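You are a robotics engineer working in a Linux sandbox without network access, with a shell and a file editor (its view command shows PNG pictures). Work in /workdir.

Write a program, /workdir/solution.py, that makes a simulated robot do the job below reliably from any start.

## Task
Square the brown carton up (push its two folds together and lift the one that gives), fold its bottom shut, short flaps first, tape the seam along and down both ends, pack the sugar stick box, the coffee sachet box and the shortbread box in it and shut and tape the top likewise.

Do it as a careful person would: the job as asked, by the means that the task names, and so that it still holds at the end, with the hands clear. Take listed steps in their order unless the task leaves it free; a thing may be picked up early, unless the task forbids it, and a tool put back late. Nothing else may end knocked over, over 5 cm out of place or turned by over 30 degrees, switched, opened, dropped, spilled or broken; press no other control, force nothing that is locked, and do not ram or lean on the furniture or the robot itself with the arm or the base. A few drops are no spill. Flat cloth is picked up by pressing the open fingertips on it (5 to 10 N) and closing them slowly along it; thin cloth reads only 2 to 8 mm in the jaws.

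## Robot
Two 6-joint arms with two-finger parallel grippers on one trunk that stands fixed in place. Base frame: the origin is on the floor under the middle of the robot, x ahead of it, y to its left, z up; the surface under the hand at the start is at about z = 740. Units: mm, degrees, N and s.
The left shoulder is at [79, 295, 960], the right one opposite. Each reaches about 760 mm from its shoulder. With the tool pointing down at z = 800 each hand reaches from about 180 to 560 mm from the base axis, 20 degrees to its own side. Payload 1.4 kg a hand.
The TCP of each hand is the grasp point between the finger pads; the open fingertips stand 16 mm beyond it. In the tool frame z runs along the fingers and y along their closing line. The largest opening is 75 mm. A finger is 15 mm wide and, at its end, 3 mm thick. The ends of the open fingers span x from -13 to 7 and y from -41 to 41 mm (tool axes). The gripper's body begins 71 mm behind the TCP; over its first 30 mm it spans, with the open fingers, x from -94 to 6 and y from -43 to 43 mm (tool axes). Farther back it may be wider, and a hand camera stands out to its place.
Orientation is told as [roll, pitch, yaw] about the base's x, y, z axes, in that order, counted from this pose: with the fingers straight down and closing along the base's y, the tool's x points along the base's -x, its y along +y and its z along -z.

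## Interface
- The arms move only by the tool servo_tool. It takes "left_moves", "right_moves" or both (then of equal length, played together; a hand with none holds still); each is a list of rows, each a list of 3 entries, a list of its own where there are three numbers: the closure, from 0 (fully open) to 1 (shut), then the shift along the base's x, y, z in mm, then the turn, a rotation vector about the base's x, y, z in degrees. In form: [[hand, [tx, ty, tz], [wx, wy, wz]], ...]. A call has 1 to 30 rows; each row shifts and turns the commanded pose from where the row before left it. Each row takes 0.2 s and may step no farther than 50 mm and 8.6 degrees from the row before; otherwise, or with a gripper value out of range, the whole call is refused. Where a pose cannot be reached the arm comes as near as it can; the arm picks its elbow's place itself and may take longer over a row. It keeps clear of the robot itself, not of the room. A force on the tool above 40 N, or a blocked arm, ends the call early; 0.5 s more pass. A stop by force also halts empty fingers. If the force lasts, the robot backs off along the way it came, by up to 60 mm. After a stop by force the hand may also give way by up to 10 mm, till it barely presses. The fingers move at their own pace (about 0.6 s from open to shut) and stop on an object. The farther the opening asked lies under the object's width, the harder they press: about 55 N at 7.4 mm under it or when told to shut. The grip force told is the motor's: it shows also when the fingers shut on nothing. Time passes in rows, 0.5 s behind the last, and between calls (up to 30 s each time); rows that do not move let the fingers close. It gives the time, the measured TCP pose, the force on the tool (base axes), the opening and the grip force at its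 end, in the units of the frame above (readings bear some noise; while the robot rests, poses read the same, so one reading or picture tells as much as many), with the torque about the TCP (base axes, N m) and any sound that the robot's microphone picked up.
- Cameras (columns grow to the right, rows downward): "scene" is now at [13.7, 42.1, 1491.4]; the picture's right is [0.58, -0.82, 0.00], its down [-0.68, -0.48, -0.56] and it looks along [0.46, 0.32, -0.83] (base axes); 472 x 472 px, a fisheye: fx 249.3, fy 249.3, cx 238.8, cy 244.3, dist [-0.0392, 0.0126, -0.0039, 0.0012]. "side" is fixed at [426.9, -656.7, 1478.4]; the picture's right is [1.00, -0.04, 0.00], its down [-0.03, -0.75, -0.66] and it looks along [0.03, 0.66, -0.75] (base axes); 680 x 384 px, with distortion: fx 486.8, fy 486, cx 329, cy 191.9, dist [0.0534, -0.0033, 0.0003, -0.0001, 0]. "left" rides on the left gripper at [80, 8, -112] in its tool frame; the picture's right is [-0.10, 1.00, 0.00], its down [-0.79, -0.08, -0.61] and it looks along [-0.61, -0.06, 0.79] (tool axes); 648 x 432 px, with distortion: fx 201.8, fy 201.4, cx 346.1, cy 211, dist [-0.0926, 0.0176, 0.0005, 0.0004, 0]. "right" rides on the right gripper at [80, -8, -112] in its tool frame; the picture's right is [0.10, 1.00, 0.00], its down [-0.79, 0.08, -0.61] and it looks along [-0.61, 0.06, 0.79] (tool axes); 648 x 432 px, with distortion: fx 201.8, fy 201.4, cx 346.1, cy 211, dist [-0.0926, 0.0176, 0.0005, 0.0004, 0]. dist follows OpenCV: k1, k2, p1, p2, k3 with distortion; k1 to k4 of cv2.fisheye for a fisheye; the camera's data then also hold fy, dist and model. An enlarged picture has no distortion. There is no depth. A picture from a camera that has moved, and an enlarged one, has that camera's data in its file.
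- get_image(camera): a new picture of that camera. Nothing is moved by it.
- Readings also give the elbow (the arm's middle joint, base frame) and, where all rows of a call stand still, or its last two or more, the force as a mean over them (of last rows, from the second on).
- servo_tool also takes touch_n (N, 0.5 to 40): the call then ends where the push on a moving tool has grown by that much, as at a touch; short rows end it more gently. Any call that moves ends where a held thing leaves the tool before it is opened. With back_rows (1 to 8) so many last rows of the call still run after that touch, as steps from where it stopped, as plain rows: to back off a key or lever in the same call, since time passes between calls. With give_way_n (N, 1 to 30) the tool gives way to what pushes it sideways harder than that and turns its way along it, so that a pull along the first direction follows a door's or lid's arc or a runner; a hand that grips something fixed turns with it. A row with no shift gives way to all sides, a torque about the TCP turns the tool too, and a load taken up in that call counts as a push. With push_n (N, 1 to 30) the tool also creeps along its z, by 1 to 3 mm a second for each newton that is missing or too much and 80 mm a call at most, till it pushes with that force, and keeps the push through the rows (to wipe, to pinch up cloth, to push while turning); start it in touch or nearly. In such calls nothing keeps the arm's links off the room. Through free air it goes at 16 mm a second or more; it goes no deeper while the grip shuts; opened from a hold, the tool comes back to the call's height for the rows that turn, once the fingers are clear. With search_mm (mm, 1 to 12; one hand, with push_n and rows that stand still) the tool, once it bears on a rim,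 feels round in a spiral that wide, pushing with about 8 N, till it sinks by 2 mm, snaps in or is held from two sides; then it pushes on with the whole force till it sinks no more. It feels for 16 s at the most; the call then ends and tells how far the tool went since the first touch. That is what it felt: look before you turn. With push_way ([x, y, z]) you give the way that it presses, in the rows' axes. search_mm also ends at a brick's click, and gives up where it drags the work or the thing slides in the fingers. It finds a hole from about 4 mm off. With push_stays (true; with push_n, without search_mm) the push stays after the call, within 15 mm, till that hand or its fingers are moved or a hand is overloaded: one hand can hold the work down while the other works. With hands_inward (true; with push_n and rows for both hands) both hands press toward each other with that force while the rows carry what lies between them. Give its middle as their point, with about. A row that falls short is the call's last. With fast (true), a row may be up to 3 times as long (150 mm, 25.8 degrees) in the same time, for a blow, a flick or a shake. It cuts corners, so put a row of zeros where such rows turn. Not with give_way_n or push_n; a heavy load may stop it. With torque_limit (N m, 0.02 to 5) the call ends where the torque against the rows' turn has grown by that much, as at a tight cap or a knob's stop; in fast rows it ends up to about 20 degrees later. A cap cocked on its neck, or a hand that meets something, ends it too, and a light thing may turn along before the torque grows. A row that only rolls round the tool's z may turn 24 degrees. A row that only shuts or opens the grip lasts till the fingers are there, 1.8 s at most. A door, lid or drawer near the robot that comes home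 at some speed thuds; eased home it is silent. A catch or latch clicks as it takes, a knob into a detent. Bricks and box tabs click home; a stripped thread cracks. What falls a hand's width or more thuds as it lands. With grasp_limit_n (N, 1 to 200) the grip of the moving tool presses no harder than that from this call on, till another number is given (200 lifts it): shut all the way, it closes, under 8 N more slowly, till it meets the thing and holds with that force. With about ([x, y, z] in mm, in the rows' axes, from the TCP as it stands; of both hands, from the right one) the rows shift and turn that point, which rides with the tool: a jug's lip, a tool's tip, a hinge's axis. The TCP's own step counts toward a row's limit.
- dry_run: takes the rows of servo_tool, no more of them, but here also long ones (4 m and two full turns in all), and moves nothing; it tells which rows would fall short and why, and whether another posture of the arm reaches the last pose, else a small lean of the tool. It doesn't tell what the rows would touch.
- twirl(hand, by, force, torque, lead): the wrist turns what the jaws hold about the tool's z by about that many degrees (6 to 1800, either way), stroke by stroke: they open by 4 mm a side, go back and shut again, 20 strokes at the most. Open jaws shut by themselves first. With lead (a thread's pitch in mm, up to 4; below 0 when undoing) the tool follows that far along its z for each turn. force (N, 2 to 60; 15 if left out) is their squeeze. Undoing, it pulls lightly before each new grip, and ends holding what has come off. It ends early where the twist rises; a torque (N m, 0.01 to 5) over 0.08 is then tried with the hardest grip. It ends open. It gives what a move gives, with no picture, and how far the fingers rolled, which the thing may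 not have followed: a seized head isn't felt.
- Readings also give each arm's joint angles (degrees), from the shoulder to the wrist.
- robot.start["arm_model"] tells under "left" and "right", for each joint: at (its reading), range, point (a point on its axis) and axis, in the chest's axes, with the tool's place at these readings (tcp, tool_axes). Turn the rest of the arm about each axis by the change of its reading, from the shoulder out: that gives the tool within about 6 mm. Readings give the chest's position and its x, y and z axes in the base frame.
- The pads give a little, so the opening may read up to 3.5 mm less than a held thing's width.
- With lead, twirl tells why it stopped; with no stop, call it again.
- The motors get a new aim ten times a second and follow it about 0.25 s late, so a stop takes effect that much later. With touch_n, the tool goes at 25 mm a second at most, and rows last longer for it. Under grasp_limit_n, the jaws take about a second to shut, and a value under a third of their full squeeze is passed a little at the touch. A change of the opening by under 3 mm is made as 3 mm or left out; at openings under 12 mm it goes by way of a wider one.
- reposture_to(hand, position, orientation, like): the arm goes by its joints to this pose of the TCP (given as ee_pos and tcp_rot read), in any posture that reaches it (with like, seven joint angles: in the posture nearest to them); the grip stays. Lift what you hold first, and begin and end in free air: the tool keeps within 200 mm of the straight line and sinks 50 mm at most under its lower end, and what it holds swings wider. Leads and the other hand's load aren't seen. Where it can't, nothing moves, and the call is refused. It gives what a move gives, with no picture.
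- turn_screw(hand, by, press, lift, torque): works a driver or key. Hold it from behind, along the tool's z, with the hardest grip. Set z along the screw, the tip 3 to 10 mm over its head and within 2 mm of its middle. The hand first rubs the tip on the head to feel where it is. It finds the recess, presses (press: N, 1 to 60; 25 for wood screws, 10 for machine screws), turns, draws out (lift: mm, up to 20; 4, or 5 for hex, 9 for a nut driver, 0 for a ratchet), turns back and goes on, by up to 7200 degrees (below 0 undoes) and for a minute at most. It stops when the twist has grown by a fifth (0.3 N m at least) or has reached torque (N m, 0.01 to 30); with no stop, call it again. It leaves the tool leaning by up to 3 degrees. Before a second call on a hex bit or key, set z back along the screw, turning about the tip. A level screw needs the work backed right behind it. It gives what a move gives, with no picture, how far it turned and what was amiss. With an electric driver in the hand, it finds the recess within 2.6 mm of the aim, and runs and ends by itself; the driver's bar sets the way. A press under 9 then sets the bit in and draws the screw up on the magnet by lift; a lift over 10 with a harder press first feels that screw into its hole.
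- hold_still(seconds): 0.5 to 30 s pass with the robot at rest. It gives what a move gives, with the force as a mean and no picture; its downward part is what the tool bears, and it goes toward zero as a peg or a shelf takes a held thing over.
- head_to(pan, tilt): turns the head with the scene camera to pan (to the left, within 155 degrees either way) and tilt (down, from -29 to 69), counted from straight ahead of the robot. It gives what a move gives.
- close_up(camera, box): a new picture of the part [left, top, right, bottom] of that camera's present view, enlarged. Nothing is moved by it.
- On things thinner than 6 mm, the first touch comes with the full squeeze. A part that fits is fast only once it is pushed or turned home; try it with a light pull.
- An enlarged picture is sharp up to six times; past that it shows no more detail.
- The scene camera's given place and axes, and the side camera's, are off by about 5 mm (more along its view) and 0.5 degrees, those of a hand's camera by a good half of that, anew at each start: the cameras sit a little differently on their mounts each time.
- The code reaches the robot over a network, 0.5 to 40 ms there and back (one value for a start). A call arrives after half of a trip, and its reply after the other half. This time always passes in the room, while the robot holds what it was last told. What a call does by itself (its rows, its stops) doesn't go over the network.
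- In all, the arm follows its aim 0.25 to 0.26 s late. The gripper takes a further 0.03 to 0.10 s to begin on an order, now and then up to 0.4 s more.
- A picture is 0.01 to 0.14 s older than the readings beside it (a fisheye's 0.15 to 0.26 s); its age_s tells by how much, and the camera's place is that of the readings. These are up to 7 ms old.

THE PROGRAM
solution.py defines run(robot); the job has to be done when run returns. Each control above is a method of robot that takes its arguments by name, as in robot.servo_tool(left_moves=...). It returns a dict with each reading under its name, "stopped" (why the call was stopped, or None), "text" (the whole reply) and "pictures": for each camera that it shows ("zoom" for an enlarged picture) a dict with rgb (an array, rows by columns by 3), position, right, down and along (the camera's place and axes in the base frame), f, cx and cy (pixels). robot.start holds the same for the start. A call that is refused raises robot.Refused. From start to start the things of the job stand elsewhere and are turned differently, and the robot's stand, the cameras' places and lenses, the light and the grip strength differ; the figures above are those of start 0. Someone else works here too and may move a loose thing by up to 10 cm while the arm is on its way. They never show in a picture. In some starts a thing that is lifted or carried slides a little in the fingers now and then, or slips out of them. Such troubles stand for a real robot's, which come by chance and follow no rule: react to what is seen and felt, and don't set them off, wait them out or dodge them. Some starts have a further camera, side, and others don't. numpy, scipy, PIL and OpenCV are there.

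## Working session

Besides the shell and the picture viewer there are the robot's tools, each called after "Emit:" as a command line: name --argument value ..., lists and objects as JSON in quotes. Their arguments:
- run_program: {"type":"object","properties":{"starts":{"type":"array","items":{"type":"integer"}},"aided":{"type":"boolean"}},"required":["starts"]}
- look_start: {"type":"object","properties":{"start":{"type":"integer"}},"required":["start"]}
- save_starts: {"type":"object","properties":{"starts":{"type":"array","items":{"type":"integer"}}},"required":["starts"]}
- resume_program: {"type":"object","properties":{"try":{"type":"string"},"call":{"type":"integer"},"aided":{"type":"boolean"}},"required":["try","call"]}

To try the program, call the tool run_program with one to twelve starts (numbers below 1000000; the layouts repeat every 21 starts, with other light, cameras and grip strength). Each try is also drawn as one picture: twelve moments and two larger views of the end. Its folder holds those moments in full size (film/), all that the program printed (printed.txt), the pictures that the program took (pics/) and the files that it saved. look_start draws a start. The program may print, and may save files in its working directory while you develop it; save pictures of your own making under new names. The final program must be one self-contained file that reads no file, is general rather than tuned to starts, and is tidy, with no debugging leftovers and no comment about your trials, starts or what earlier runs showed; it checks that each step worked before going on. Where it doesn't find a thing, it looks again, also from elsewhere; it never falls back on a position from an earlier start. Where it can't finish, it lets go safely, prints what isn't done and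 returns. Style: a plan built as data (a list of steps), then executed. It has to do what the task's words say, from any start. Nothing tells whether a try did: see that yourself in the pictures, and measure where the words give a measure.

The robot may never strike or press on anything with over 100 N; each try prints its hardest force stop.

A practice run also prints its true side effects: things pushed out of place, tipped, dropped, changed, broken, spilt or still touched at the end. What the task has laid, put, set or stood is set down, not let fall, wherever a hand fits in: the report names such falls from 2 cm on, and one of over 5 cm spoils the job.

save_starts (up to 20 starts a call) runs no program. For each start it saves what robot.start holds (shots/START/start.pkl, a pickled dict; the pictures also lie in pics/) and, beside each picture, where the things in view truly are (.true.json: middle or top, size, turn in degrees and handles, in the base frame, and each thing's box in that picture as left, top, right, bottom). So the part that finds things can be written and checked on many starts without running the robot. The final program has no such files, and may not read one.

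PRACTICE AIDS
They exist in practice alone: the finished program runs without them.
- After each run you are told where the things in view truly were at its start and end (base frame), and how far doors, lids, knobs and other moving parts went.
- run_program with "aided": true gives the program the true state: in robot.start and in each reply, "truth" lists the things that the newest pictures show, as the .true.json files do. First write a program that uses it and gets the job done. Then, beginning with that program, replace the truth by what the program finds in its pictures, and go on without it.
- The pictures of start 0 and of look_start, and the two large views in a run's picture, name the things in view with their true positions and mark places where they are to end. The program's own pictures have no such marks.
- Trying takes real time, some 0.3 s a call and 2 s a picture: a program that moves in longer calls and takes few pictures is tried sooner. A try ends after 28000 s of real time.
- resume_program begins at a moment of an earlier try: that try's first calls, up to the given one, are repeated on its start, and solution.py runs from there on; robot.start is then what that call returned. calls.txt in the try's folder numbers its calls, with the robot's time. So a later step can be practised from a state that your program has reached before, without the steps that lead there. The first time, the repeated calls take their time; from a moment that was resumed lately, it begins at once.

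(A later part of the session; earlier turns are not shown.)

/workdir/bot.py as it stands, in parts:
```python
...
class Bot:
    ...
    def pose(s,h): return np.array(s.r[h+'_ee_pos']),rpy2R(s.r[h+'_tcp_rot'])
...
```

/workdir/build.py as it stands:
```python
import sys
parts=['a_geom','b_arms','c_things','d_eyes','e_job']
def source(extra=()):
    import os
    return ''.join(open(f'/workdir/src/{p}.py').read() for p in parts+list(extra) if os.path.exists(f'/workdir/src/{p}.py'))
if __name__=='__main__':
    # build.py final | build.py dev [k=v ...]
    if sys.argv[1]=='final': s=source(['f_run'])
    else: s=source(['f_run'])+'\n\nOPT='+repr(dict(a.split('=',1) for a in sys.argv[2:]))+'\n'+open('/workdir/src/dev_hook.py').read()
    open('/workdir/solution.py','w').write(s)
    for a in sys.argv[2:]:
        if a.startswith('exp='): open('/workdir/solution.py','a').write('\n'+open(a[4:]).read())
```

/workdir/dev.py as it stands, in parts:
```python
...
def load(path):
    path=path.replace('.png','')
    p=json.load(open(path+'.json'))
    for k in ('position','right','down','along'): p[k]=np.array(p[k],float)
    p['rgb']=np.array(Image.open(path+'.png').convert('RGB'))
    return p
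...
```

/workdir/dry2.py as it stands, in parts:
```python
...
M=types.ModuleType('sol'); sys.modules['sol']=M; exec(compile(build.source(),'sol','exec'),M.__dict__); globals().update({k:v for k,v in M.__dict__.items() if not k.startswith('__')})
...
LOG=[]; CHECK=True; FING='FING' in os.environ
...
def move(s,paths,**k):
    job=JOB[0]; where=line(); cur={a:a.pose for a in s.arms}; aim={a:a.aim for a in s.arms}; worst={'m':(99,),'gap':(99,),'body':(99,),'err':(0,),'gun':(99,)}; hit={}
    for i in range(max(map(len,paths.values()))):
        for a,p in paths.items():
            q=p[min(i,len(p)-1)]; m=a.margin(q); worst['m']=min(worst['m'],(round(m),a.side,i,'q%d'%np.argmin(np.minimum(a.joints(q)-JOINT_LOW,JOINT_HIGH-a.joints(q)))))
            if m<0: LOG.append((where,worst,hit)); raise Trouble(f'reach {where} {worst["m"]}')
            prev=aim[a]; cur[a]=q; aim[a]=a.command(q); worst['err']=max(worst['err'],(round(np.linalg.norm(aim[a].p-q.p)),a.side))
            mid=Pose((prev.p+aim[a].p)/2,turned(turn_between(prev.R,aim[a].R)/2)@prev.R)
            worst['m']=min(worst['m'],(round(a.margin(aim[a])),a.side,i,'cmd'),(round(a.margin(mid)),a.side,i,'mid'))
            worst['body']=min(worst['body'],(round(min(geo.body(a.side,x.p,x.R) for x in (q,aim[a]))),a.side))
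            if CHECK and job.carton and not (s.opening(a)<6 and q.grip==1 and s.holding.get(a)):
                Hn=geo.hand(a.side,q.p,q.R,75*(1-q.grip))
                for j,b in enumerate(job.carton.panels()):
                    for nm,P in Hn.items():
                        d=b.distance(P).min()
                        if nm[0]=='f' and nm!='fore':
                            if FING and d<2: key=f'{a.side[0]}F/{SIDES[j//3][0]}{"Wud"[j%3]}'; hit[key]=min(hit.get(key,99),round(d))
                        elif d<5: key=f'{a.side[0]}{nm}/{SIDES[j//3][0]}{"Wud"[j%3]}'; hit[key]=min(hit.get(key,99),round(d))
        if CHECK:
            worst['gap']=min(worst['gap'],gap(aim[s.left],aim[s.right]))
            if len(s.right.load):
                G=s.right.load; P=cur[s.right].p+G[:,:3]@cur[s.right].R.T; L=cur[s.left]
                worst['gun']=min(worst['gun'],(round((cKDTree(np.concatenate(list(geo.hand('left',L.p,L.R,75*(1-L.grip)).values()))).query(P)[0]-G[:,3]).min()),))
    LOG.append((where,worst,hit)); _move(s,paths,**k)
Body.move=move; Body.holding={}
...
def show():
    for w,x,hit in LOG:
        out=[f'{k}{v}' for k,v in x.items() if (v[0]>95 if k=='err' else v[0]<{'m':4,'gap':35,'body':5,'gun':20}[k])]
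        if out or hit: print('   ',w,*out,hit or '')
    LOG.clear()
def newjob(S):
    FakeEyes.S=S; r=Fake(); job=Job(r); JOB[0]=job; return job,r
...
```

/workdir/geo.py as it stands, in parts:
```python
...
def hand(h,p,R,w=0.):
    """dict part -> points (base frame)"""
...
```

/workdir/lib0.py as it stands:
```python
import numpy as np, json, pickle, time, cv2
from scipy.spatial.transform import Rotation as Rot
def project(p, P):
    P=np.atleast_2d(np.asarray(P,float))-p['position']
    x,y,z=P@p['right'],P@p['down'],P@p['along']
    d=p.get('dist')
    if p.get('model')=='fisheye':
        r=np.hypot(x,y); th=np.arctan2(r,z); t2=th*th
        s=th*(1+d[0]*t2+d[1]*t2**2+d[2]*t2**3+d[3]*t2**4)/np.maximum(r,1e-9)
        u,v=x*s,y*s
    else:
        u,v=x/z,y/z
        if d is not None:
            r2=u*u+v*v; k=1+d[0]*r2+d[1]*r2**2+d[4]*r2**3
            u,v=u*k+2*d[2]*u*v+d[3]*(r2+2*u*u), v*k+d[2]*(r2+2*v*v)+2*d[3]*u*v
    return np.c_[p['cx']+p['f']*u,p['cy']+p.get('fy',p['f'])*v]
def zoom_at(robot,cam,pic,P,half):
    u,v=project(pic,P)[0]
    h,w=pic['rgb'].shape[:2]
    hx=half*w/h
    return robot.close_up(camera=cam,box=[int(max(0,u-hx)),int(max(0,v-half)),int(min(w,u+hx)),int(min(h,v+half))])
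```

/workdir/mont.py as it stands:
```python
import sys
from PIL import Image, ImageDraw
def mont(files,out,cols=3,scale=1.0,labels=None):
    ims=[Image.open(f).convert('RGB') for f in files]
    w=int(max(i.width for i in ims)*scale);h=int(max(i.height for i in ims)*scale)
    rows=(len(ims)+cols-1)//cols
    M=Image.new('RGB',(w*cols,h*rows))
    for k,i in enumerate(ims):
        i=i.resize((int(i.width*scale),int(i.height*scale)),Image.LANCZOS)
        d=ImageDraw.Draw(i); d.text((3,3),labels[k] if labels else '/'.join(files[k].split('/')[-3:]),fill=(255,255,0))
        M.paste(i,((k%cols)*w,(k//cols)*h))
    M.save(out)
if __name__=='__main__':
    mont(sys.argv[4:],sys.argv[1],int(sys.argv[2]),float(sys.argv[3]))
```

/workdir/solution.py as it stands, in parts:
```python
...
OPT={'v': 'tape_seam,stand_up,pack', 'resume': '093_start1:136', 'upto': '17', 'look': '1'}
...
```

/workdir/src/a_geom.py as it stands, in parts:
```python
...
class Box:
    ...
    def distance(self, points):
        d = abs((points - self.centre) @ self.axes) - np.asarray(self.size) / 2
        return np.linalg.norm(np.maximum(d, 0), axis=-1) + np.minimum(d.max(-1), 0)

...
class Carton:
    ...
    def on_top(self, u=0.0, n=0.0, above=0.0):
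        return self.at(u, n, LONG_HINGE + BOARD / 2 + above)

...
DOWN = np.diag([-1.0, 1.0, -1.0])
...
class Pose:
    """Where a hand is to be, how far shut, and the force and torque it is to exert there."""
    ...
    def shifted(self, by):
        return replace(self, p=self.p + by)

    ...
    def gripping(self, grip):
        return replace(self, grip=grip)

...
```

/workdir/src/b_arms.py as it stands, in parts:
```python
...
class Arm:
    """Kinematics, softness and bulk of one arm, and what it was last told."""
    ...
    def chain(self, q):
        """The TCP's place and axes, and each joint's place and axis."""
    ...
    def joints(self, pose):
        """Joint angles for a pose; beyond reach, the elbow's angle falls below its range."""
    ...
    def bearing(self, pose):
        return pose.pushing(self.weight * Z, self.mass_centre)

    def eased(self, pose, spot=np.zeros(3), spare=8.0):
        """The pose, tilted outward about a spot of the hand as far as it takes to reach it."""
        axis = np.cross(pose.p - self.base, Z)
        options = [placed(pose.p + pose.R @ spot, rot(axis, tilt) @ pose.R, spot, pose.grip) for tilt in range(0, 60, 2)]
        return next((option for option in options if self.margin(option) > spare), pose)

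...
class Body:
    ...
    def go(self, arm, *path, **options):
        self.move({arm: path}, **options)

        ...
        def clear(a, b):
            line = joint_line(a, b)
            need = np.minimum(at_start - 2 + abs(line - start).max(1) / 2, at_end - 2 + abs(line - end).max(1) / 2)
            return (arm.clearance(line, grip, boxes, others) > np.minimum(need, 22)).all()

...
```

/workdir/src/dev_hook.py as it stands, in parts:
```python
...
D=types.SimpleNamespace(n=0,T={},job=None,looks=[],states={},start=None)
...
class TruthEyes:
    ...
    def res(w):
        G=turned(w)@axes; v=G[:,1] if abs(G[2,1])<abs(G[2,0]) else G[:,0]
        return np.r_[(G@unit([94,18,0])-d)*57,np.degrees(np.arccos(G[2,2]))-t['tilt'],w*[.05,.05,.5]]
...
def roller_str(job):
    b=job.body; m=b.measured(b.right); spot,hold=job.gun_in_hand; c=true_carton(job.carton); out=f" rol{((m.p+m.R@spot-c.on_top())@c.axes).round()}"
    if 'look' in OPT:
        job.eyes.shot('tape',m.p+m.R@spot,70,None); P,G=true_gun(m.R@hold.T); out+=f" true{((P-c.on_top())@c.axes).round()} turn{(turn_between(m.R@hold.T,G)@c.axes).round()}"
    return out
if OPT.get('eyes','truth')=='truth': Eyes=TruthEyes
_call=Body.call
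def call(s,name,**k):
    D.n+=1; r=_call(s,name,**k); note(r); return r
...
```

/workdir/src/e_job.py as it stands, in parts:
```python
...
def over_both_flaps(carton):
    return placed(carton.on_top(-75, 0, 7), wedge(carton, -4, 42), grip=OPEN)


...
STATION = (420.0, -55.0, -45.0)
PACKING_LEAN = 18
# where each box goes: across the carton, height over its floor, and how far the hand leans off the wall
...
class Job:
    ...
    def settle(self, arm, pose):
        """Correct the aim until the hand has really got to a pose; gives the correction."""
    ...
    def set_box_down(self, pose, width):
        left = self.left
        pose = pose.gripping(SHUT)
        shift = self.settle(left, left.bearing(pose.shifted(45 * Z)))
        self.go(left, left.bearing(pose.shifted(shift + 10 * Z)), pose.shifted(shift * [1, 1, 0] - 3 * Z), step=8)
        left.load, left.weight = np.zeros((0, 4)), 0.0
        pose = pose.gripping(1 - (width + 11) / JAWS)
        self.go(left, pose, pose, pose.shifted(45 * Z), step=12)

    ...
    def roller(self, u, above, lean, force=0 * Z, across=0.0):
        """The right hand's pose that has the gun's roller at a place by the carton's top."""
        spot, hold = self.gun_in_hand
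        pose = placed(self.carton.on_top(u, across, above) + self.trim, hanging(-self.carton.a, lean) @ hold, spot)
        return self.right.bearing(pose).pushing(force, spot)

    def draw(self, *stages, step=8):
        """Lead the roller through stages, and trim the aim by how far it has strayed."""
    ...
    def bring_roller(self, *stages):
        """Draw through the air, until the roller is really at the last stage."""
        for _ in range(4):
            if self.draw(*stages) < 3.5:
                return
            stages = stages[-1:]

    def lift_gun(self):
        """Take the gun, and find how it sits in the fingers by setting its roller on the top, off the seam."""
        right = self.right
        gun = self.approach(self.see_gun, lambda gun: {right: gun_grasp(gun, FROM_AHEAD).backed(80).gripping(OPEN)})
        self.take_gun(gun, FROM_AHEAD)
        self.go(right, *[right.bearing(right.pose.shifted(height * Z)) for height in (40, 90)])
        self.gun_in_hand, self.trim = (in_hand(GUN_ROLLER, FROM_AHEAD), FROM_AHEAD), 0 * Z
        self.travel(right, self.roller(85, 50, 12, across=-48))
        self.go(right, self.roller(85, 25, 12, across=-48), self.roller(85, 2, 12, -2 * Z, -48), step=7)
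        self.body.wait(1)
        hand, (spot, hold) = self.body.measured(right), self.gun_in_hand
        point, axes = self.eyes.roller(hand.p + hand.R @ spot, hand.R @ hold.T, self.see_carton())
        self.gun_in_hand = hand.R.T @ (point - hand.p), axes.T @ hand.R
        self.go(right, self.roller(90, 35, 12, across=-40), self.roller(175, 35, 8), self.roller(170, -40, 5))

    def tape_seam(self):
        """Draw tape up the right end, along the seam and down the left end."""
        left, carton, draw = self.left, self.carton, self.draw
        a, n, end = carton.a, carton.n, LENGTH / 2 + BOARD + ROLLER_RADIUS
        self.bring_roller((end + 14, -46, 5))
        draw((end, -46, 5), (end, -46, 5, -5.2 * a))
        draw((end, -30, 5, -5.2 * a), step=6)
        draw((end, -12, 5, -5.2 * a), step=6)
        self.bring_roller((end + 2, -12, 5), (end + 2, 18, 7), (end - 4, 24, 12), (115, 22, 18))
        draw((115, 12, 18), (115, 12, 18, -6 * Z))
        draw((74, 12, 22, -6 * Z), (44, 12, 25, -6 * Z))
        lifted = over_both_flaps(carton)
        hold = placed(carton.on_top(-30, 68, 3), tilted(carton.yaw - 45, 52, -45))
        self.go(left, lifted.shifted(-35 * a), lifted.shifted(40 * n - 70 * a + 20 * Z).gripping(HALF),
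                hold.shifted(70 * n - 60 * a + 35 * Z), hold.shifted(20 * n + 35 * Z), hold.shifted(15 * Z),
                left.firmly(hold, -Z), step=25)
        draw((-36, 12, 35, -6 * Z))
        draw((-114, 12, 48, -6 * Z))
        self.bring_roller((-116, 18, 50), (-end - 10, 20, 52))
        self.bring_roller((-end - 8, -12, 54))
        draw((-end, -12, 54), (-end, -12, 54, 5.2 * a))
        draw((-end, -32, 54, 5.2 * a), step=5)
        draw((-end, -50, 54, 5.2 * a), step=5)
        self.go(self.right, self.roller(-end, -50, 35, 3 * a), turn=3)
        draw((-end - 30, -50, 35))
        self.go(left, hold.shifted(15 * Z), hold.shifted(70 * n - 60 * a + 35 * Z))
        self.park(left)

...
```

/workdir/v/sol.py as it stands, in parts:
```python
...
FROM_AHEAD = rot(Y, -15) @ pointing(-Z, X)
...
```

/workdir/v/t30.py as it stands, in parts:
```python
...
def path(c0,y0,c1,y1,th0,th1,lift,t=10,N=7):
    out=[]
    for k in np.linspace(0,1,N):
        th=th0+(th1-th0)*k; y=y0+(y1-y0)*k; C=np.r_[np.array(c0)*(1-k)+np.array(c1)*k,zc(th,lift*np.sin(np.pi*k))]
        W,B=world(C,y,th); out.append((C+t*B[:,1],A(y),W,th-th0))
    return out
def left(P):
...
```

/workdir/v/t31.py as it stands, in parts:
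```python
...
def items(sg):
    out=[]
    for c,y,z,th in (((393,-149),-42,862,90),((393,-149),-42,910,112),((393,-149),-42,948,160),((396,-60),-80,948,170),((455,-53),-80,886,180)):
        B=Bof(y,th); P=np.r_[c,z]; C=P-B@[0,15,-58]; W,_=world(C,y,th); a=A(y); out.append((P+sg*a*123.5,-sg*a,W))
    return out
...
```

```bash
cd /workdir && python3 - <<'E'
s=open('src/e_job.py').read()
a=s.index("        self.bring_roller((end + 14"); b=s.index("        lifted = over_both_flaps(carton)")
s=s[:a]+'''        self.bring_roller((end + 14, -46, -22))
        draw((end, -46, -22), (end, -46, -22, -5 * a))
        draw((end, -20, -22, -5 * a), step=5)
        self.go(self.right, self.roller(end, 8, -22, -5 * a), self.roller(end, 24, -22, -4 * a), step=5)
        self.bring_roller((112, 30, -10), (112, 30, 18))
        draw((112, 14, 18), (112, 12, 18, -6 * Z))
        draw((74, 12, 22, -6 * Z), (44, 12, 25, -6 * Z))
'''+s[b:]
s=s.replace("self.roller(175, 35, 8), self.roller(170, -40, 5))","self.roller(175, 35, 0), self.roller(170, -40, -22))")
s=s.replace('''        self.bring_roller((-116, 18, 50), (-end - 10, 20, 52))
        self.bring_roller((-end - 8, -12, 54))
        draw((-end, -12, 54), (-end, -12, 54, 5.2 * a))
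''','''        self.bring_roller((-116, 18, 50), (-end - 14, 20, 52))
        self.bring_roller((-end - 12, -14, 54))
        draw((-end, -14, 54), (-end, -14, 54, 5.2 * a))
''')
open('src/e_job.py','w').write(s)
s=open('src/dev_hook.py').read()
s=s.replace('''    return out
if OPT''','''    if OPT.get('look')=='2' and (m.p+m.R@spot-c.on_top())@c.a>30:
        if not hasattr(D,'side'): D.side=b.call('get_image',camera='side')['pictures']['side']
        u,v=_project(D.side,c.on_top(110))[0]; b.call('close_up',camera='side',box=[int(u-57),int(v-40),int(u+57),int(v+40)])
    return out
if OPT''')
open('src/dev_hook.py','w').write(s)
E
python3 build.py dev v=tape_seam,stand_up,pack resume=093_start1:136 upto=17 look=2
```

```text
(no output)
```

Emit:
resume_program --try "093_start1" --call 136 --aided true

```text
start 1: the program ran to its end; ended at 396 s after 49 calls; force stops 0; side effects: order coffee broken; order carton back bottom is still touched; order gun is still touched; picture: runs/099_start1/film.png
truly, at the start (base frame, mm): brown carton middle [471.0, -60.0, 742.0], turned -88.0 degrees; sugar stick box middle [330.0, 179.0, 758.0], turned 31.0 degrees; brown carton inside top [427.0, -62.0, 828.0], turned -88.0 degrees; coffee sachet box middle [462.0, 197.0, 760.0], turned -97.0 degrees; shortbread box middle [582.0, 190.0, 757.0], turned 12.0 degrees; brown carton left bottom flap middle [380.0, -29.0, 749.0], turned to 0.0 degrees (shut 90.0, open 0.0); brown carton front bottom flap middle [377.0, -64.0, 742.0], turned to 0.0 degrees (shut 90.0, open 0.0); brown carton back bottom flap middle [384.0, -234.0, 752.0], turned to 0.0 degrees (shut 90.0, open 0.0); brown carton left wall middle [470.0, -25.0, 749.0], turned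 to 2.0 degrees (shut 90.0, open 0.0); brown carton right bottom flap middle [390.0, -269.0, 745.0], turned to -0.0 degrees (shut 90.0, open 0.0); brown carton back wall middle [478.0, -230.0, 752.0], turned to 178.0 degrees (shut 90.0, open 0.0); brown carton left top flap middle [559.0, -21.0, 749.0], turned to 0.0 degrees (shut 90.0, open 0.0); brown carton right wall middle [480.0, -265.0, 745.0], turned to 2.0 degrees (shut 90.0, open 0.0); brown carton front top flap middle [565.0, -56.0, 742.0], turned to 0.0 degrees (shut 90.0, open 0.0); brown carton back top flap middle [572.0, -226.0, 752.0], turned to 0.0 degrees (shut 90.0, open 0.0); brown carton right top flap middle [570.0, -261.0, 745.0], turned to -0.0 degrees (shut 90.0, open 0.0)
truly, at the end (base frame, mm): brown carton middle [362.0, -118.0, 876.0], turned -44.0 degrees; sugar stick box middle [330.0, 179.0, 758.0], turned 31.0 degrees; brown carton inside top [422.0, -56.0, 921.0], turned -44.0 degrees; coffee sachet box middle [457.0, 250.0, 760.0], turned -135.0 degrees; shortbread box middle [582.0, 190.0, 757.0], turned 12.0 degrees; brown carton back bottom flap middle [452.0, -24.0, 927.0], turned to 90.3 degrees (shut 90.0, open 0.0); red tape gun middle [280.0, 75.0, 1081.0], turned -51.0 degrees; brown carton back wall middle [482.0, 7.0, 876.0], turned to 89.6 degrees (shut 90.0, open 0.0); brown carton left bottom flap middle [366.0, 0.0, 920.0], turned to 93.7 degrees (shut 90.0, open 0.0); brown carton front bottom flap middle [392.0, -87.0, 927.0], turned to 89.8 degrees (shut 90.0, open 0.0); brown carton left wall middle [335.0, 30.0, 876.0], turned to 90.4 degrees (shut 90.0, open 0.0); brown carton right bottom flap middle [478.0, -111.0, 923.0], turned to 90.0 degrees (shut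 90.0, open 0.0); brown carton back top flap middle [481.0, 6.0, 783.0], turned to 1.5 degrees (shut 90.0, open 0.0); brown carton right wall middle [509.0, -141.0, 876.0], turned to 90.4 degrees (shut 90.0, open 0.0); brown carton left top flap middle [335.0, 29.0, 786.0], turned to 0.5 degrees (shut 90.0, open 0.0); brown carton front top flap middle [362.0, -118.0, 783.0], turned to 0.5 degrees (shut 90.0, open 0.0)
truly, parts that move: brown carton left bottom flap turns from 90 (shut) to 0 (open) degrees: 0 at the start, 0 to 93.8 on the way, 93.7 at the end; brown carton front bottom flap turns from 90 (shut) to 0 (open) degrees: 0 at the start, 0 to 89.8 on the way, 89.8 at the end; brown carton back bottom flap turns from 90 (shut) to 0 (open) degrees: 0 at the start, 0 to 90.3 on the way, 90.3 at the end; brown carton left wall turns from 90 (shut) to 0 (open) degrees: 2 at the start, 2 to 90.8 on the way, 90.4 at the end; brown carton right bottom flap turns from 90 (shut) to 0 (open) degrees: -0 at the start, -0 to 90 on the way, 90 at the end; brown carton back wall turns from 90 (shut) to 0 (open) degrees: 178 at the start, 89.2 to 178 on the way, 89.6 at the end; brown carton left top flap turns from 90 (shut) to 0 (open) degrees: 0 at the start, 0 to 0.5 on the way, 0.5 at the end; brown carton right wall turns from 90 (shut) to 0 (open) degrees: 2 at the start, 2 to 90.8 on the way, 90.4 at the end
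    roller true-read (u,n,z) [ 7.7 18.2  2.4] turn [ 4.3 -3.6  0.7] true [ 89.8 -25.7  12.9]
9 #150 t=362 take the tape gun: (423,-58) yaw -45 l94 r90 f89 b90  
   151 draw (423,-58) yaw -45 l94 r90 f89 b90 er[-1. -1. -7.]   rol[147.  -4. -51.] true[148.  -8. -53.] turn[1. 1. 0.]
   155 draw (423,-58) yaw -45 l94 r90 f89 b90 er[-2. -1. -4.]   rol[149.  -1. -45.] true[151.  -5. -48.] turn[1. 0. 0.]
   158 draw (423,-58) yaw -45 l94 r90 f89 b90 er[-2.  1. -7.]  rip  rol[131.   1. -46.] true[134.  -3. -47.] turn[1. 0. 0.]
   161 draw (423,-58) yaw -45 l94 r90 f89 b90 er[-3.  4. -3.]   rol[131.   0. -16.] true[136.  -5. -19.] turn[ 1. -0.  0.]
   164 tape_seam (422,-58) yaw -45 l94 r90 f90 b90 er[-19.  18.  -4.]  rip  rol[97. -9. 37.] true[ 97. -13.  36.] turn[1. 1. 1.]
   167 draw (422,-58) yaw -45 l94 r90 f90 b90 er[-3. -2. -9.]   rol[116.  -8.  21.] true[116. -10.  19.] turn[-0.  1.  1.]
   170 draw (422,-58) yaw -45 l94 r90 f90 b90 er[-5. -2. -5.]   rol[114.  -2.  32.] true[116.  -3.  30.] turn[-0.  0.  1.]
   173 draw (422,-58) yaw -45 l94 r90 f90 b90 er[-2. -0. -6.]   rol[113.   3.  11.] true[116.   2.  11.] turn[-0.  0.  1.]
   176 draw (422,-58) yaw -45 l94 r90 f90 b90 er[ 3. -2. -7.]  rip, rip  rol[53.  3. 12.] true[55.  4. 11.] turn[-0.  0.  1.]
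   179 tape_seam (421,-56) yaw -44 l94 r90 f90 b90 el[-2.  5. -3.]  
   180 draw (421,-57) yaw -44 l94 r90 f90 b90 er[ 2. -2. -7.]  rip, rip  rol[-34.   1.  12.] true[-32.   3.  11.] turn[-1. -0.  2.]
   182 draw (421,-57) yaw -44 l94 r90 f90 b90 er[ 2. -4. -8.]  rip, rip  rol[-108.   -1.   13.] true[-103.    2.   11.] turn[-2. -1.  1.]
   184 draw (422,-56) yaw -44 l94 r90 f90 b90 er[ 20. -32.   2.]   rol[-112.  -23.   33.] true[-108.  -18.   28.] turn[-1.  0.  2.]
FAILED tape the bottom: the tape gun is held back | 185 (422,-56) yaw -44 l94 r90 f90 b90
```

```bash
cd /workdir && head -28 runs/099_start1/printed.txt | sed 's/(42.,-5.) yaw -4. l94 r90//' | cut -c1-200; ls runs/099_start1/pics/*.png | wc -l
```

```text
    roller true-read (u,n,z) [ 7.7 18.2  2.4] turn [ 4.3 -3.6  0.7] true [ 89.8 -25.7  12.9]
9 #150 t=362 take the tape gun:  f89 b90  
   151 draw  f89 b90 er[-1. -1. -7.]   rol[147.  -4. -51.] true[148.  -8. -53.] turn[1. 1. 0.]
   155 draw  f89 b90 er[-2. -1. -4.]   rol[149.  -1. -45.] true[151.  -5. -48.] turn[1. 0. 0.]
   158 draw  f89 b90 er[-2.  1. -7.]  rip  rol[131.   1. -46.] true[134.  -3. -47.] turn[1. 0. 0.]
   161 draw  f89 b90 er[-3.  4. -3.]   rol[131.   0. -16.] true[136.  -5. -19.] turn[ 1. -0.  0.]
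   164 tape_seam  f90 b90 er[-19.  18.  -4.]  rip  rol[97. -9. 37.] true[ 97. -13.  36.] turn[1. 1. 1.]
   167 draw  f90 b90 er[-3. -2. -9.]   rol[116.  -8.  21.] true[116. -10.  19.] turn[-0.  1.  1.]
   170 draw  f90 b90 er[-5. -2. -5.]   rol[114.  -2.  32.] true[116.  -3.  30.] turn[-0.  0.  1.]
   173 draw  f90 b90 er[-2. -0. -6.]   rol[113.   3.  11.] true[116.   2.  11.] turn[-0.  0.  1.]
   176 draw  f90 b90 er[ 3. -2. -7.]  rip, rip  rol[53.  3. 12.] true[55.  4. 11.] turn[-0.  0.  1.]
   179 tape_seam  f90 b90 el[-2.  5. -3.]  
   180 draw  f90 b90 er[ 2. -2. -7.]  rip, rip  rol[-34.   1.  12.] true[-32.   3.  11.] turn[-1. -0.  2.]
   182 draw  f90 b90 er[ 2. -4. -8.]  rip, rip  rol[-108.   -1.   13.] true[-103.    2.   11.] turn[-2. -1.  1.]
   184 draw  f90 b90 er[ 20. -32.   2.]   rol[-112.  -23.   33.] true[-108.  -18.   28.] turn[-1.  0.  2.]
FAILED tape the bottom: the tape gun is held back | 185  f90 b90
26
```

```bash
cd /workdir && ls runs/099_start1/pics/ | grep png | tr '\n' ' '; ls runs/099_start1/film; python3 mont.py v/a.png 4 .62 $(ls runs/099_start1/pics/*.png | tail -17 | awk 'NR%2==1 && NR<15') $(ls runs/099_start1/pics/*.png | tail -3)  runs/099_start1/film/1[01]*
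```

```text
172_zoom.png 174_zoom.png 184_zoom.png 185_zoom.png 189_zoom.png 190_side.png 191_zoom.png 193_zoom.png 194_zoom.png 196_zoom.png 197_zoom.png 199_zoom.png 200_zoom.png 202_zoom.png 203_zoom.png 205_zoom.png 206_zoom.png 208_zoom.png 209_zoom.png 211_zoom.png 212_zoom.png 214_zoom.png 215_zoom.png 219_zoom.png 221_zoom.png 223_zoom.png 00_324s.png
01_324s.png
02_344s.png
03_344s.png
04_344s.png
05_363s.png
06_363s.png
07_386s.png
08_386s.png
09_386s.png
10_396s.png
11_396s.png
```

View /workdir/v/a.png

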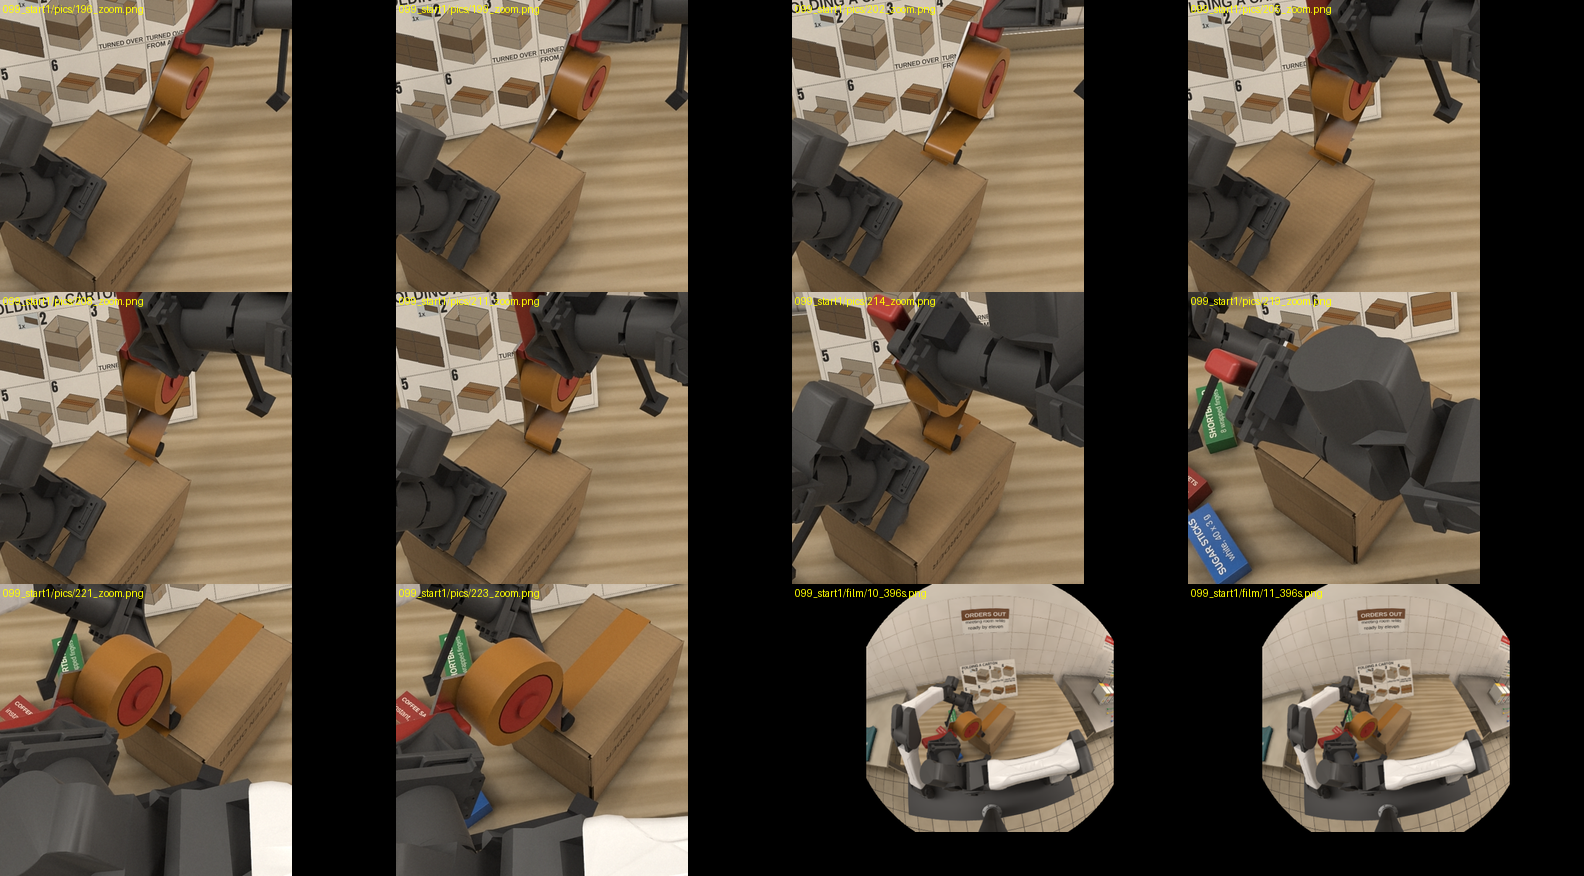

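```bash
cd /workdir && python3 mont.py v/a.png 3 .8 runs/099_start1/pics/{197,200,203,212,215,223}_zoom.png; cat > v/t53.py <<'E'
import sys,pickle; sys.path.insert(0,'/workdir')
import build,geo; exec(build.source())
from scipy.spatial import cKDTree
np.set_printoptions(precision=0,suppress=True,linewidth=200)
for r in ('096','097','099'):
  for l in pickle.load(open(f'runs/{r}_start1/looks.pkl','rb')):
    if l['kind']!='tape': continue
    R=l['reading']; P={h:(np.array(R[h+'_ee_pos']),Rotation.from_euler('xyz',R[h+'_tcp_rot'],degrees=True).as_matrix()@DOWN) for h in('left','right')}
    if P['right'][0][1]<20: continue
    H=geo.hand('left',*P['left'],0); G=P['right'][1]@FROM_AHEAD.T; c=np.array(l['truth']['red tape gun']['centre'])
    out={}
    for k,Q in H.items():
        g=(Q-c)@G; d=np.hypot(np.maximum(np.hypot(g[:,0]-37,g[:,1]-9.5)-53,0),np.maximum(abs(g[:,2])-29,0)); d2=Box(np.array([0,0,-27.]),np.eye(3),[70,40,4]).distance(g)
        out[k]=round(min(d.min(),d2.min()))
    print(r,l['n'],{k:v for k,v in out.items() if v<60},R['left_ee_pos'],R['left_wrist_force'],R['right_wrist_force'],R['right_moment'])
E
python3 v/t53.py
```

```text
096 166 {} [446.3, 30.0, 939.7] [0.2, 1.4, 17.2] [-0.2, -0.3, 0.5] [-0.31, -0.12, -0.09]
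096 168 {} [446.4, 30.0, 939.8] [1.1, 1.0, 17.6] [-0.6, 2.1, -3.1] [0.19, 0.26, -0.05]
096 170 {} [446.3, 30.0, 939.7] [0.6, 2.6, 17.0] [-0.9, 1.6, 4.3] [-0.31, -0.4, 0.16]
096 172 {} [446.3, 29.9, 939.7] [-0.5, 1.8, 17.6] [-1.3, -0.1, 2.5] [-0.57, -0.45, -0.06]
096 174 {} [446.3, 29.9, 939.7] [0.7, 1.4, 16.9] [1.5, -8.4, 1.1] [-0.35, -0.66, 0.19]
097 175 {'rail': 54} [446.3, 28.5, 939.8] [3.0, 1.1, 18.5] [1.3, -4.1, -0.8] [-0.2, -0.19, 0.0]
097 177 {} [446.3, 28.4, 939.7] [2.1, 0.2, 18.6] [0.4, -2.4, 1.4] [0.08, 0.2, 0.09]
097 179 {} [446.3, 28.4, 939.7] [1.8, 0.2, 17.6] [1.4, -2.2, 6.3] [0.07, 0.3, -0.04]
097 181 {} [446.4, 28.4, 939.7] [1.5, 0.8, 16.9] [0.5, -9.7, 6.7] [0.14, -0.32, 0.24]
097 183 {} [446.8, 29.0, 939.6] [1.8, 1.1, 17.4] [-1.5, -12.2, 11.2] [0.24, -0.64, 0.45]
097 185 {} [450.2, 31.9, 939.2] [0.0, 2.2, 16.2] [-4.2, -9.5, 13.2] [0.59, 0.17, -0.1]
097 187 {} [454.8, 36.9, 938.7] [0.9, 3.4, 16.6] [-6.2, -11.0, 19.4] [0.03, -0.37, 0.09]
097 189 {} [453.0, 31.5, 939.4] [-0.2, 2.8, 17.8] [-2.3, 0.5, -2.1] [0.18, 0.36, -0.01]
099 181 {'rail': 54} [446.6, 28.5, 939.8] [0.3, 0.7, 17.1] [-0.2, -7.3, -3.9] [-0.03, -0.21, 0.1]
099 183 {'rail': 57} [446.5, 28.5, 939.8] [-0.2, 1.6, 17.9] [0.3, -3.2, -1.0] [-0.28, -0.25, -0.02]
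099 185 {} [447.7, 29.8, 939.8] [-0.9, 1.1, 16.4] [2.3, -14.6, -7.0] [0.81, 0.24, 0.15]
```

View /workdir/v/a.png

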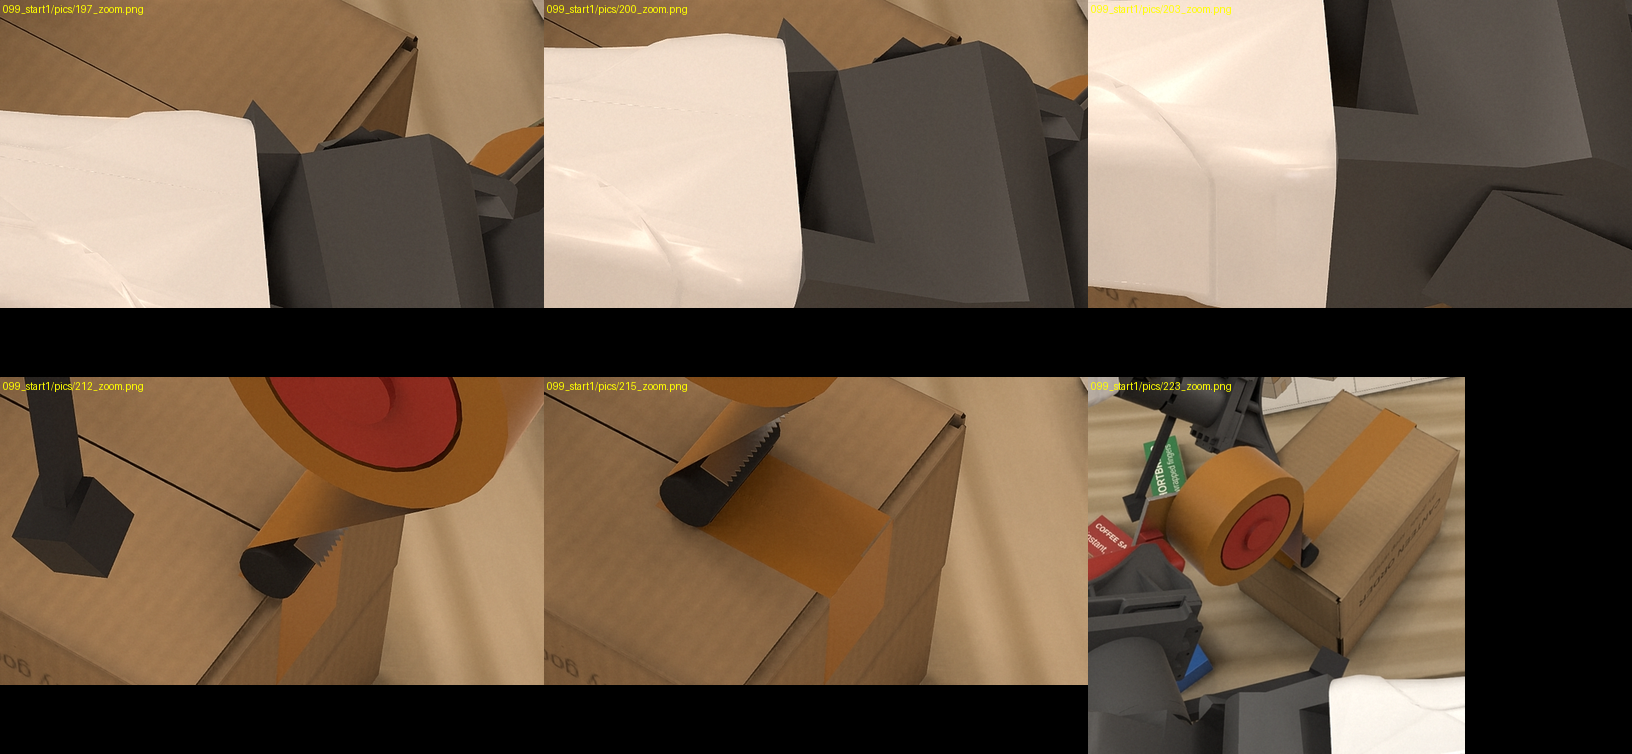

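```bash
cd /workdir && cat > v/t53.py <<'E'
import sys,pickle; sys.path.insert(0,'/workdir')
import build,geo; exec(build.source())
np.set_printoptions(precision=0,suppress=True,linewidth=200)
A={h:Arm(h) for h in('left','right')}
def seg(p,a,b): t=np.clip((p-a)@(b-a)/((b-a)@(b-a)),0,1); return np.linalg.norm(p-a-t*(b-a))
for r in ('097','099'):
  for l in pickle.load(open(f'runs/{r}_start1/looks.pkl','rb')):
    if l['kind']!='tape': continue
    R=l['reading']; P={h:Pose(np.array(R[h+'_ee_pos']),Rotation.from_euler('xyz',R[h+'_tcp_rot'],degrees=True).as_matrix()@DOWN) for h in('left','right')}
    if P['right'].p[1]<20: continue
    G=P['right'].R@FROM_AHEAD.T; c=np.array(l['truth']['red tape gun']['centre']); e=c+G@[-153,-19,0]
    pl=A['left'].chain(A['left'].joints(P['left']))[2]; pr=A['right'].chain(A['right'].joints(P['right']))[2]
    print(r,l['n'],'end',e,'upper',round(seg(e,pl[1],pl[2])),'fore',round(seg(e,pl[2],pl[3])),'Rq',A['right'].joints(P['right']),'wrist',pr[3],pr[4],'tcp',P['right'].p)
print(pl)
E
python3 v/t53.py; python3 -c "
from PIL import Image; Image.open('/workdir/runs/099_start1/film.png').size" ; python3 -c "
from PIL import Image; i=Image.open('/workdir/runs/099_start1/film.png'); print(i.size); w,h=i.size; i.crop((0,int(h*.55),w,h)).save('/workdir/v/a.png')"
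```

```text
097 175 end [ 231.  170. 1165.] upper 69 fore 60 Rq [ 80.   4. 107.   2. 138. -30.] wrist [ 108.  -17. 1193.] [ 119.   51. 1165.] tcp [ 268.   99. 1092.]
097 177 end [ 204.  196. 1146.] upper 49 fore 54 Rq [ 86.  10. 107.  -6. 148. -34.] wrist [  82.   10. 1164.] [  87.   79. 1138.] tcp [ 244.  119. 1081.]
097 179 end [ 202.  195. 1146.] upper 50 fore 56 Rq [ 87.  12. 107. -11. 152. -35.] wrist [  75.   17. 1152.] [  79.   87. 1130.] tcp [ 240.  120. 1079.]
097 181 end [ 200.  195. 1146.] upper 50 fore 56 Rq [ 88.  14. 107. -16. 157. -36.] wrist [  70.   23. 1141.] [  72.   94. 1122.] tcp [ 236.  121. 1077.]
097 183 end [ 199.  195. 1147.] upper 50 fore 57 Rq [ 89.  16. 107. -21. 160. -37.] wrist [  66.   30. 1132.] [  68.  102. 1116.] tcp [ 234.  122. 1075.]
097 185 end [ 202.  198. 1145.] upper 48 fore 55 Rq [ 89.  17. 107. -26. 162. -40.] wrist [  69.   34. 1122.] [  70.  107. 1110.] tcp [ 238.  123. 1073.]
097 187 end [ 202.  201. 1143.] upper 48 fore 56 Rq [ 89.  20. 109. -34. 162. -45.] wrist [  69.   39. 1103.] [  70.  112. 1097.] tcp [ 239.  127. 1065.]
097 189 end [187. 225. 958.] upper 106 fore 221 Rq [ 89.  34. 116. -33. 151. -35.] wrist [ 69.  42. 998.] [ 70. 107. 964.] tcp [229. 140. 905.]
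099 181 end [ 316.   75. 1205.] upper 191 fore 127 Rq [ 61. -10. 113.   6. 115. -25.] wrist [ 171. -104. 1223.] [ 206.  -43. 1198.] tcp [ 341.   21. 1114.]
099 183 end [ 221.  169. 1164.] upper 70 fore 64 Rq [ 82.   3. 109.   0. 139. -30.] wrist [ 101.  -19. 1189.] [ 111.   49. 1161.] tcp [ 260.   99. 1091.]
099 185 end [ 210.  185. 1163.] upper 56 fore 55 Rq [ 86.   9. 101.   5. 152. -29.] wrist [  80.   13. 1192.] [  84.   80. 1159.] tcp [ 243.  107. 1099.]
[[  60.  300.  960.]
 [  79.  293.  960.]
 [ 220.  239. 1176.]
 [ 452.  149. 1137.]
 [ 480.  139. 1069.]
 [ 480.  139. 1069.]]
(1280, 1000)
```

View /workdir/v/a.png

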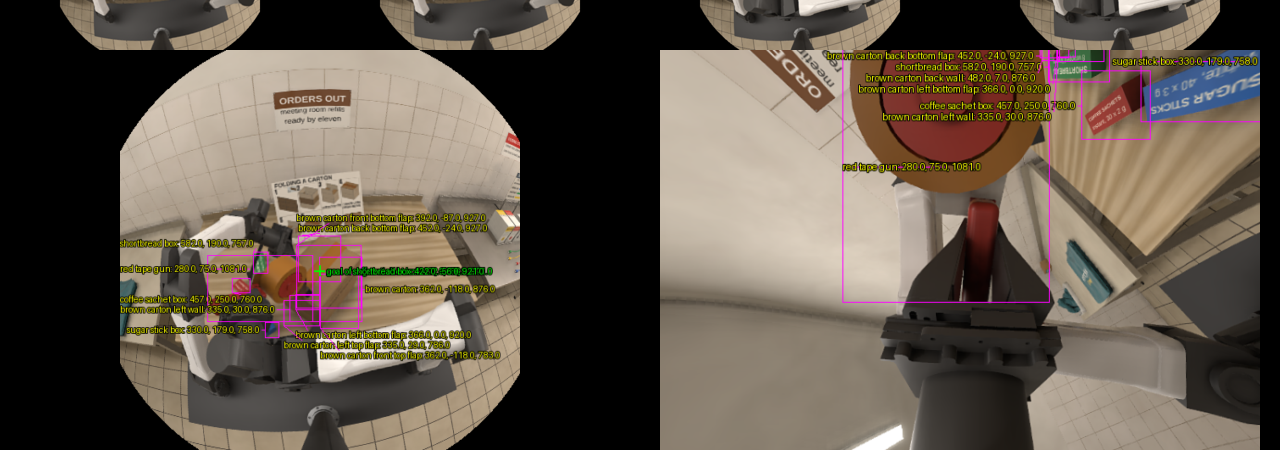

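```bash
cd /workdir && python3 - <<'E'
s=open('dry2.py').read()
s=s.replace("'err':(0,),'gun':(99,)}","'err':(0,),'gun':(99,),'handle':(99,)}")
s=s.replace("    LOG.append((where,worst,hit)); _move","""                pl=s.left.chain(s.left.joints(L))[2]; Q=np.r_[np.linspace(pl[1],pl[2],15),np.linspace(pl[2],pl[3],15)]
                worst['handle']=min(worst['handle'],(round((cKDTree(Q).query(P)[0]-G[:,3]).min()-36),))
    LOG.append((where,worst,hit)); _move""")
s=s.replace("'body':5,'gun':20}","'body':5,'gun':20,'handle':25}")
open('dry2.py','w').write(s)
E
cat > v/t54.py <<'E'
import sys; sys.path.insert(0,'/workdir')
from dry2 import *
import dry2
def test(x,y,yaw):
    M.STATION=(x,y,yaw); job,r=newjob(1); res={}
    for i,(name,step,*a) in enumerate(M.PLAN):
        dry2.CHECK=i>3
        try: step(job,*a)
        except Trouble as e: print(x,y,yaw,name,'TROUBLE',e); break
        for w,X_,hit in LOG:
            if i<4 or 'travel' in w or 'park' in w: continue
            for k,v in X_.items():
                if k!='err' and v[0]<{'m':8,'gap':35,'body':10,'gun':20,'handle':40}[k]:
                    key=(k,name[:22]); res[key]=min(res.get(key,99),v[0])
        LOG.clear()
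    print(x,y,yaw,' | '.join(f'{k[0]} {k[1]} {v}' for k,v in res.items()),flush=True)
for a in sys.argv[1:]: test(*map(float,a.split(',')))
E
(python3 v/t54.py 420,-55,-45 420,-95,-45 450,-95,-45 > v/o1.txt &  python3 v/t54.py 420,-75,-40 420,-115,-45 450,-55,-45 > v/o2.txt; wait); cat v/o1.txt v/o2.txt
```

```text
    carry coffee sachet box [462. 197.] -> [460. 250.] 45
420.0 -55.0 -45.0 gap fold the left bottom f 23 | handle tape the bottom 7 | gap fold the left top flap 22 | body fold the long top flap 6 | handle tape the top 14
    carry coffee sachet box [462. 197.] -> [460. 250.] 45
420.0 -95.0 -45.0 pack the shortbread box TROUBLE reach settle:642<set_box_down:777 (-6, 'left', 0, 'q2')
420.0 -95.0 -45.0 gap fold the left bottom f 24 | handle tape the bottom 32
    carry coffee sachet box [462. 197.] -> [460. 250.] 45
450.0 -95.0 -45.0 pack the sugar stick box TROUBLE reach settle:642<set_box_down:777 (-1, 'left', 0, 'q2')
450.0 -95.0 -45.0 gap fold the left bottom f 23 | handle tape the bottom 23
    carry coffee sachet box [462. 197.] -> [460. 250.] 45
420.0 -75.0 -40.0 pack the coffee sachet box TROUBLE reach settle:642<set_box_down:777 (-1, 'left', 0, 'q2')
420.0 -75.0 -40.0 gap fold the left bottom f 24 | m pack the sugar stick b 6
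    carry coffee sachet box [462. 197.] -> [460. 250.] 45
420.0 -115.0 -45.0 pack the sugar stick box TROUBLE reach settle:642<set_box_down:777 (-3, 'left', 0, 'q2')
420.0 -115.0 -45.0 gap fold the left bottom f 24
    carry coffee sachet box [462. 197.] -> [460. 250.] 45
450.0 -55.0 -45.0 fold the right bottom flap TROUBLE reach fold_right_flap:1051 (-3, 'right', 1, 'q2')
450.0 -55.0 -45.0 gap fold the left bottom f 22
```

```bash
cd /workdir && python3 - <<'E'
s=open('src/e_job.py').read()
s=s.replace("shift = self.settle(left, left.bearing(pose.shifted(45 * Z)))","above = left.eased(pose.shifted(45 * Z))\n        shift = self.settle(left, left.bearing(above))")
s=s.replace("self.go(left, pose, pose, pose.shifted(45 * Z), step=12)","self.go(left, pose, pose, above.gripping(pose.grip), step=12)")
s=s.replace("PACKING_LEAN = 18","PACKING_LEAN = 22")
open('src/e_job.py','w').write(s)
E
sed -i "s/'handle':40}/'handle':50}/" v/t54.py
(python3 v/t54.py 420,-55,-39 410,-65,-41 440,-75,-40 430,-80,-42 > v/o1.txt &  python3 v/t54.py 420,-70,-40 420,-80,-43 435,-60,-37 400,-70,-42 > v/o2.txt; wait); cat v/o1.txt v/o2.txt | grep -v carry
```

```text
420.0 -55.0 -39.0 gap fold the left bottom f 24 | handle tape the bottom 41 | gap fold the left top flap 22 | body fold the right top fla 6 | body fold the long top flap -9 | handle tape the top 45
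410.0 -65.0 -41.0 gap fold the left bottom f 24 | handle tape the bottom 39 | gap fold the left top flap 22 | body fold the right top fla 0 | body fold the long top flap -11 | handle tape the top 43
440.0 -75.0 -40.0 gap fold the left bottom f 24 | m fold the right bottom  7 | handle tape the bottom 43 | gap fold the left top flap 23
430.0 -80.0 -42.0 gap fold the left bottom f 24 | handle tape the bottom 37 | gap fold the left top flap 23 | body fold the long top flap 6 | handle tape the top 44
420.0 -70.0 -40.0 gap fold the left bottom f 24 | handle tape the bottom 45 | gap fold the left top flap 23 | body fold the right top fla 7 | body fold the long top flap -7
420.0 -80.0 -43.0 gap fold the left bottom f 24 | handle tape the bottom 34 | gap fold the left top flap 23 | body fold the long top flap 0 | handle tape the top 41
435.0 -60.0 -37.0 fold the right bottom flap TROUBLE the right hand cannot reach [ 574. -130. 1005.]
435.0 -60.0 -37.0 gap fold the left bottom f 24
400.0 -70.0 -42.0 gap fold the left bottom f 24 | handle tape the bottom 39 | gap fold the left top flap 22 | body fold the right top fla -6 | body fold the long top flap -12 | handle tape the top 43
```

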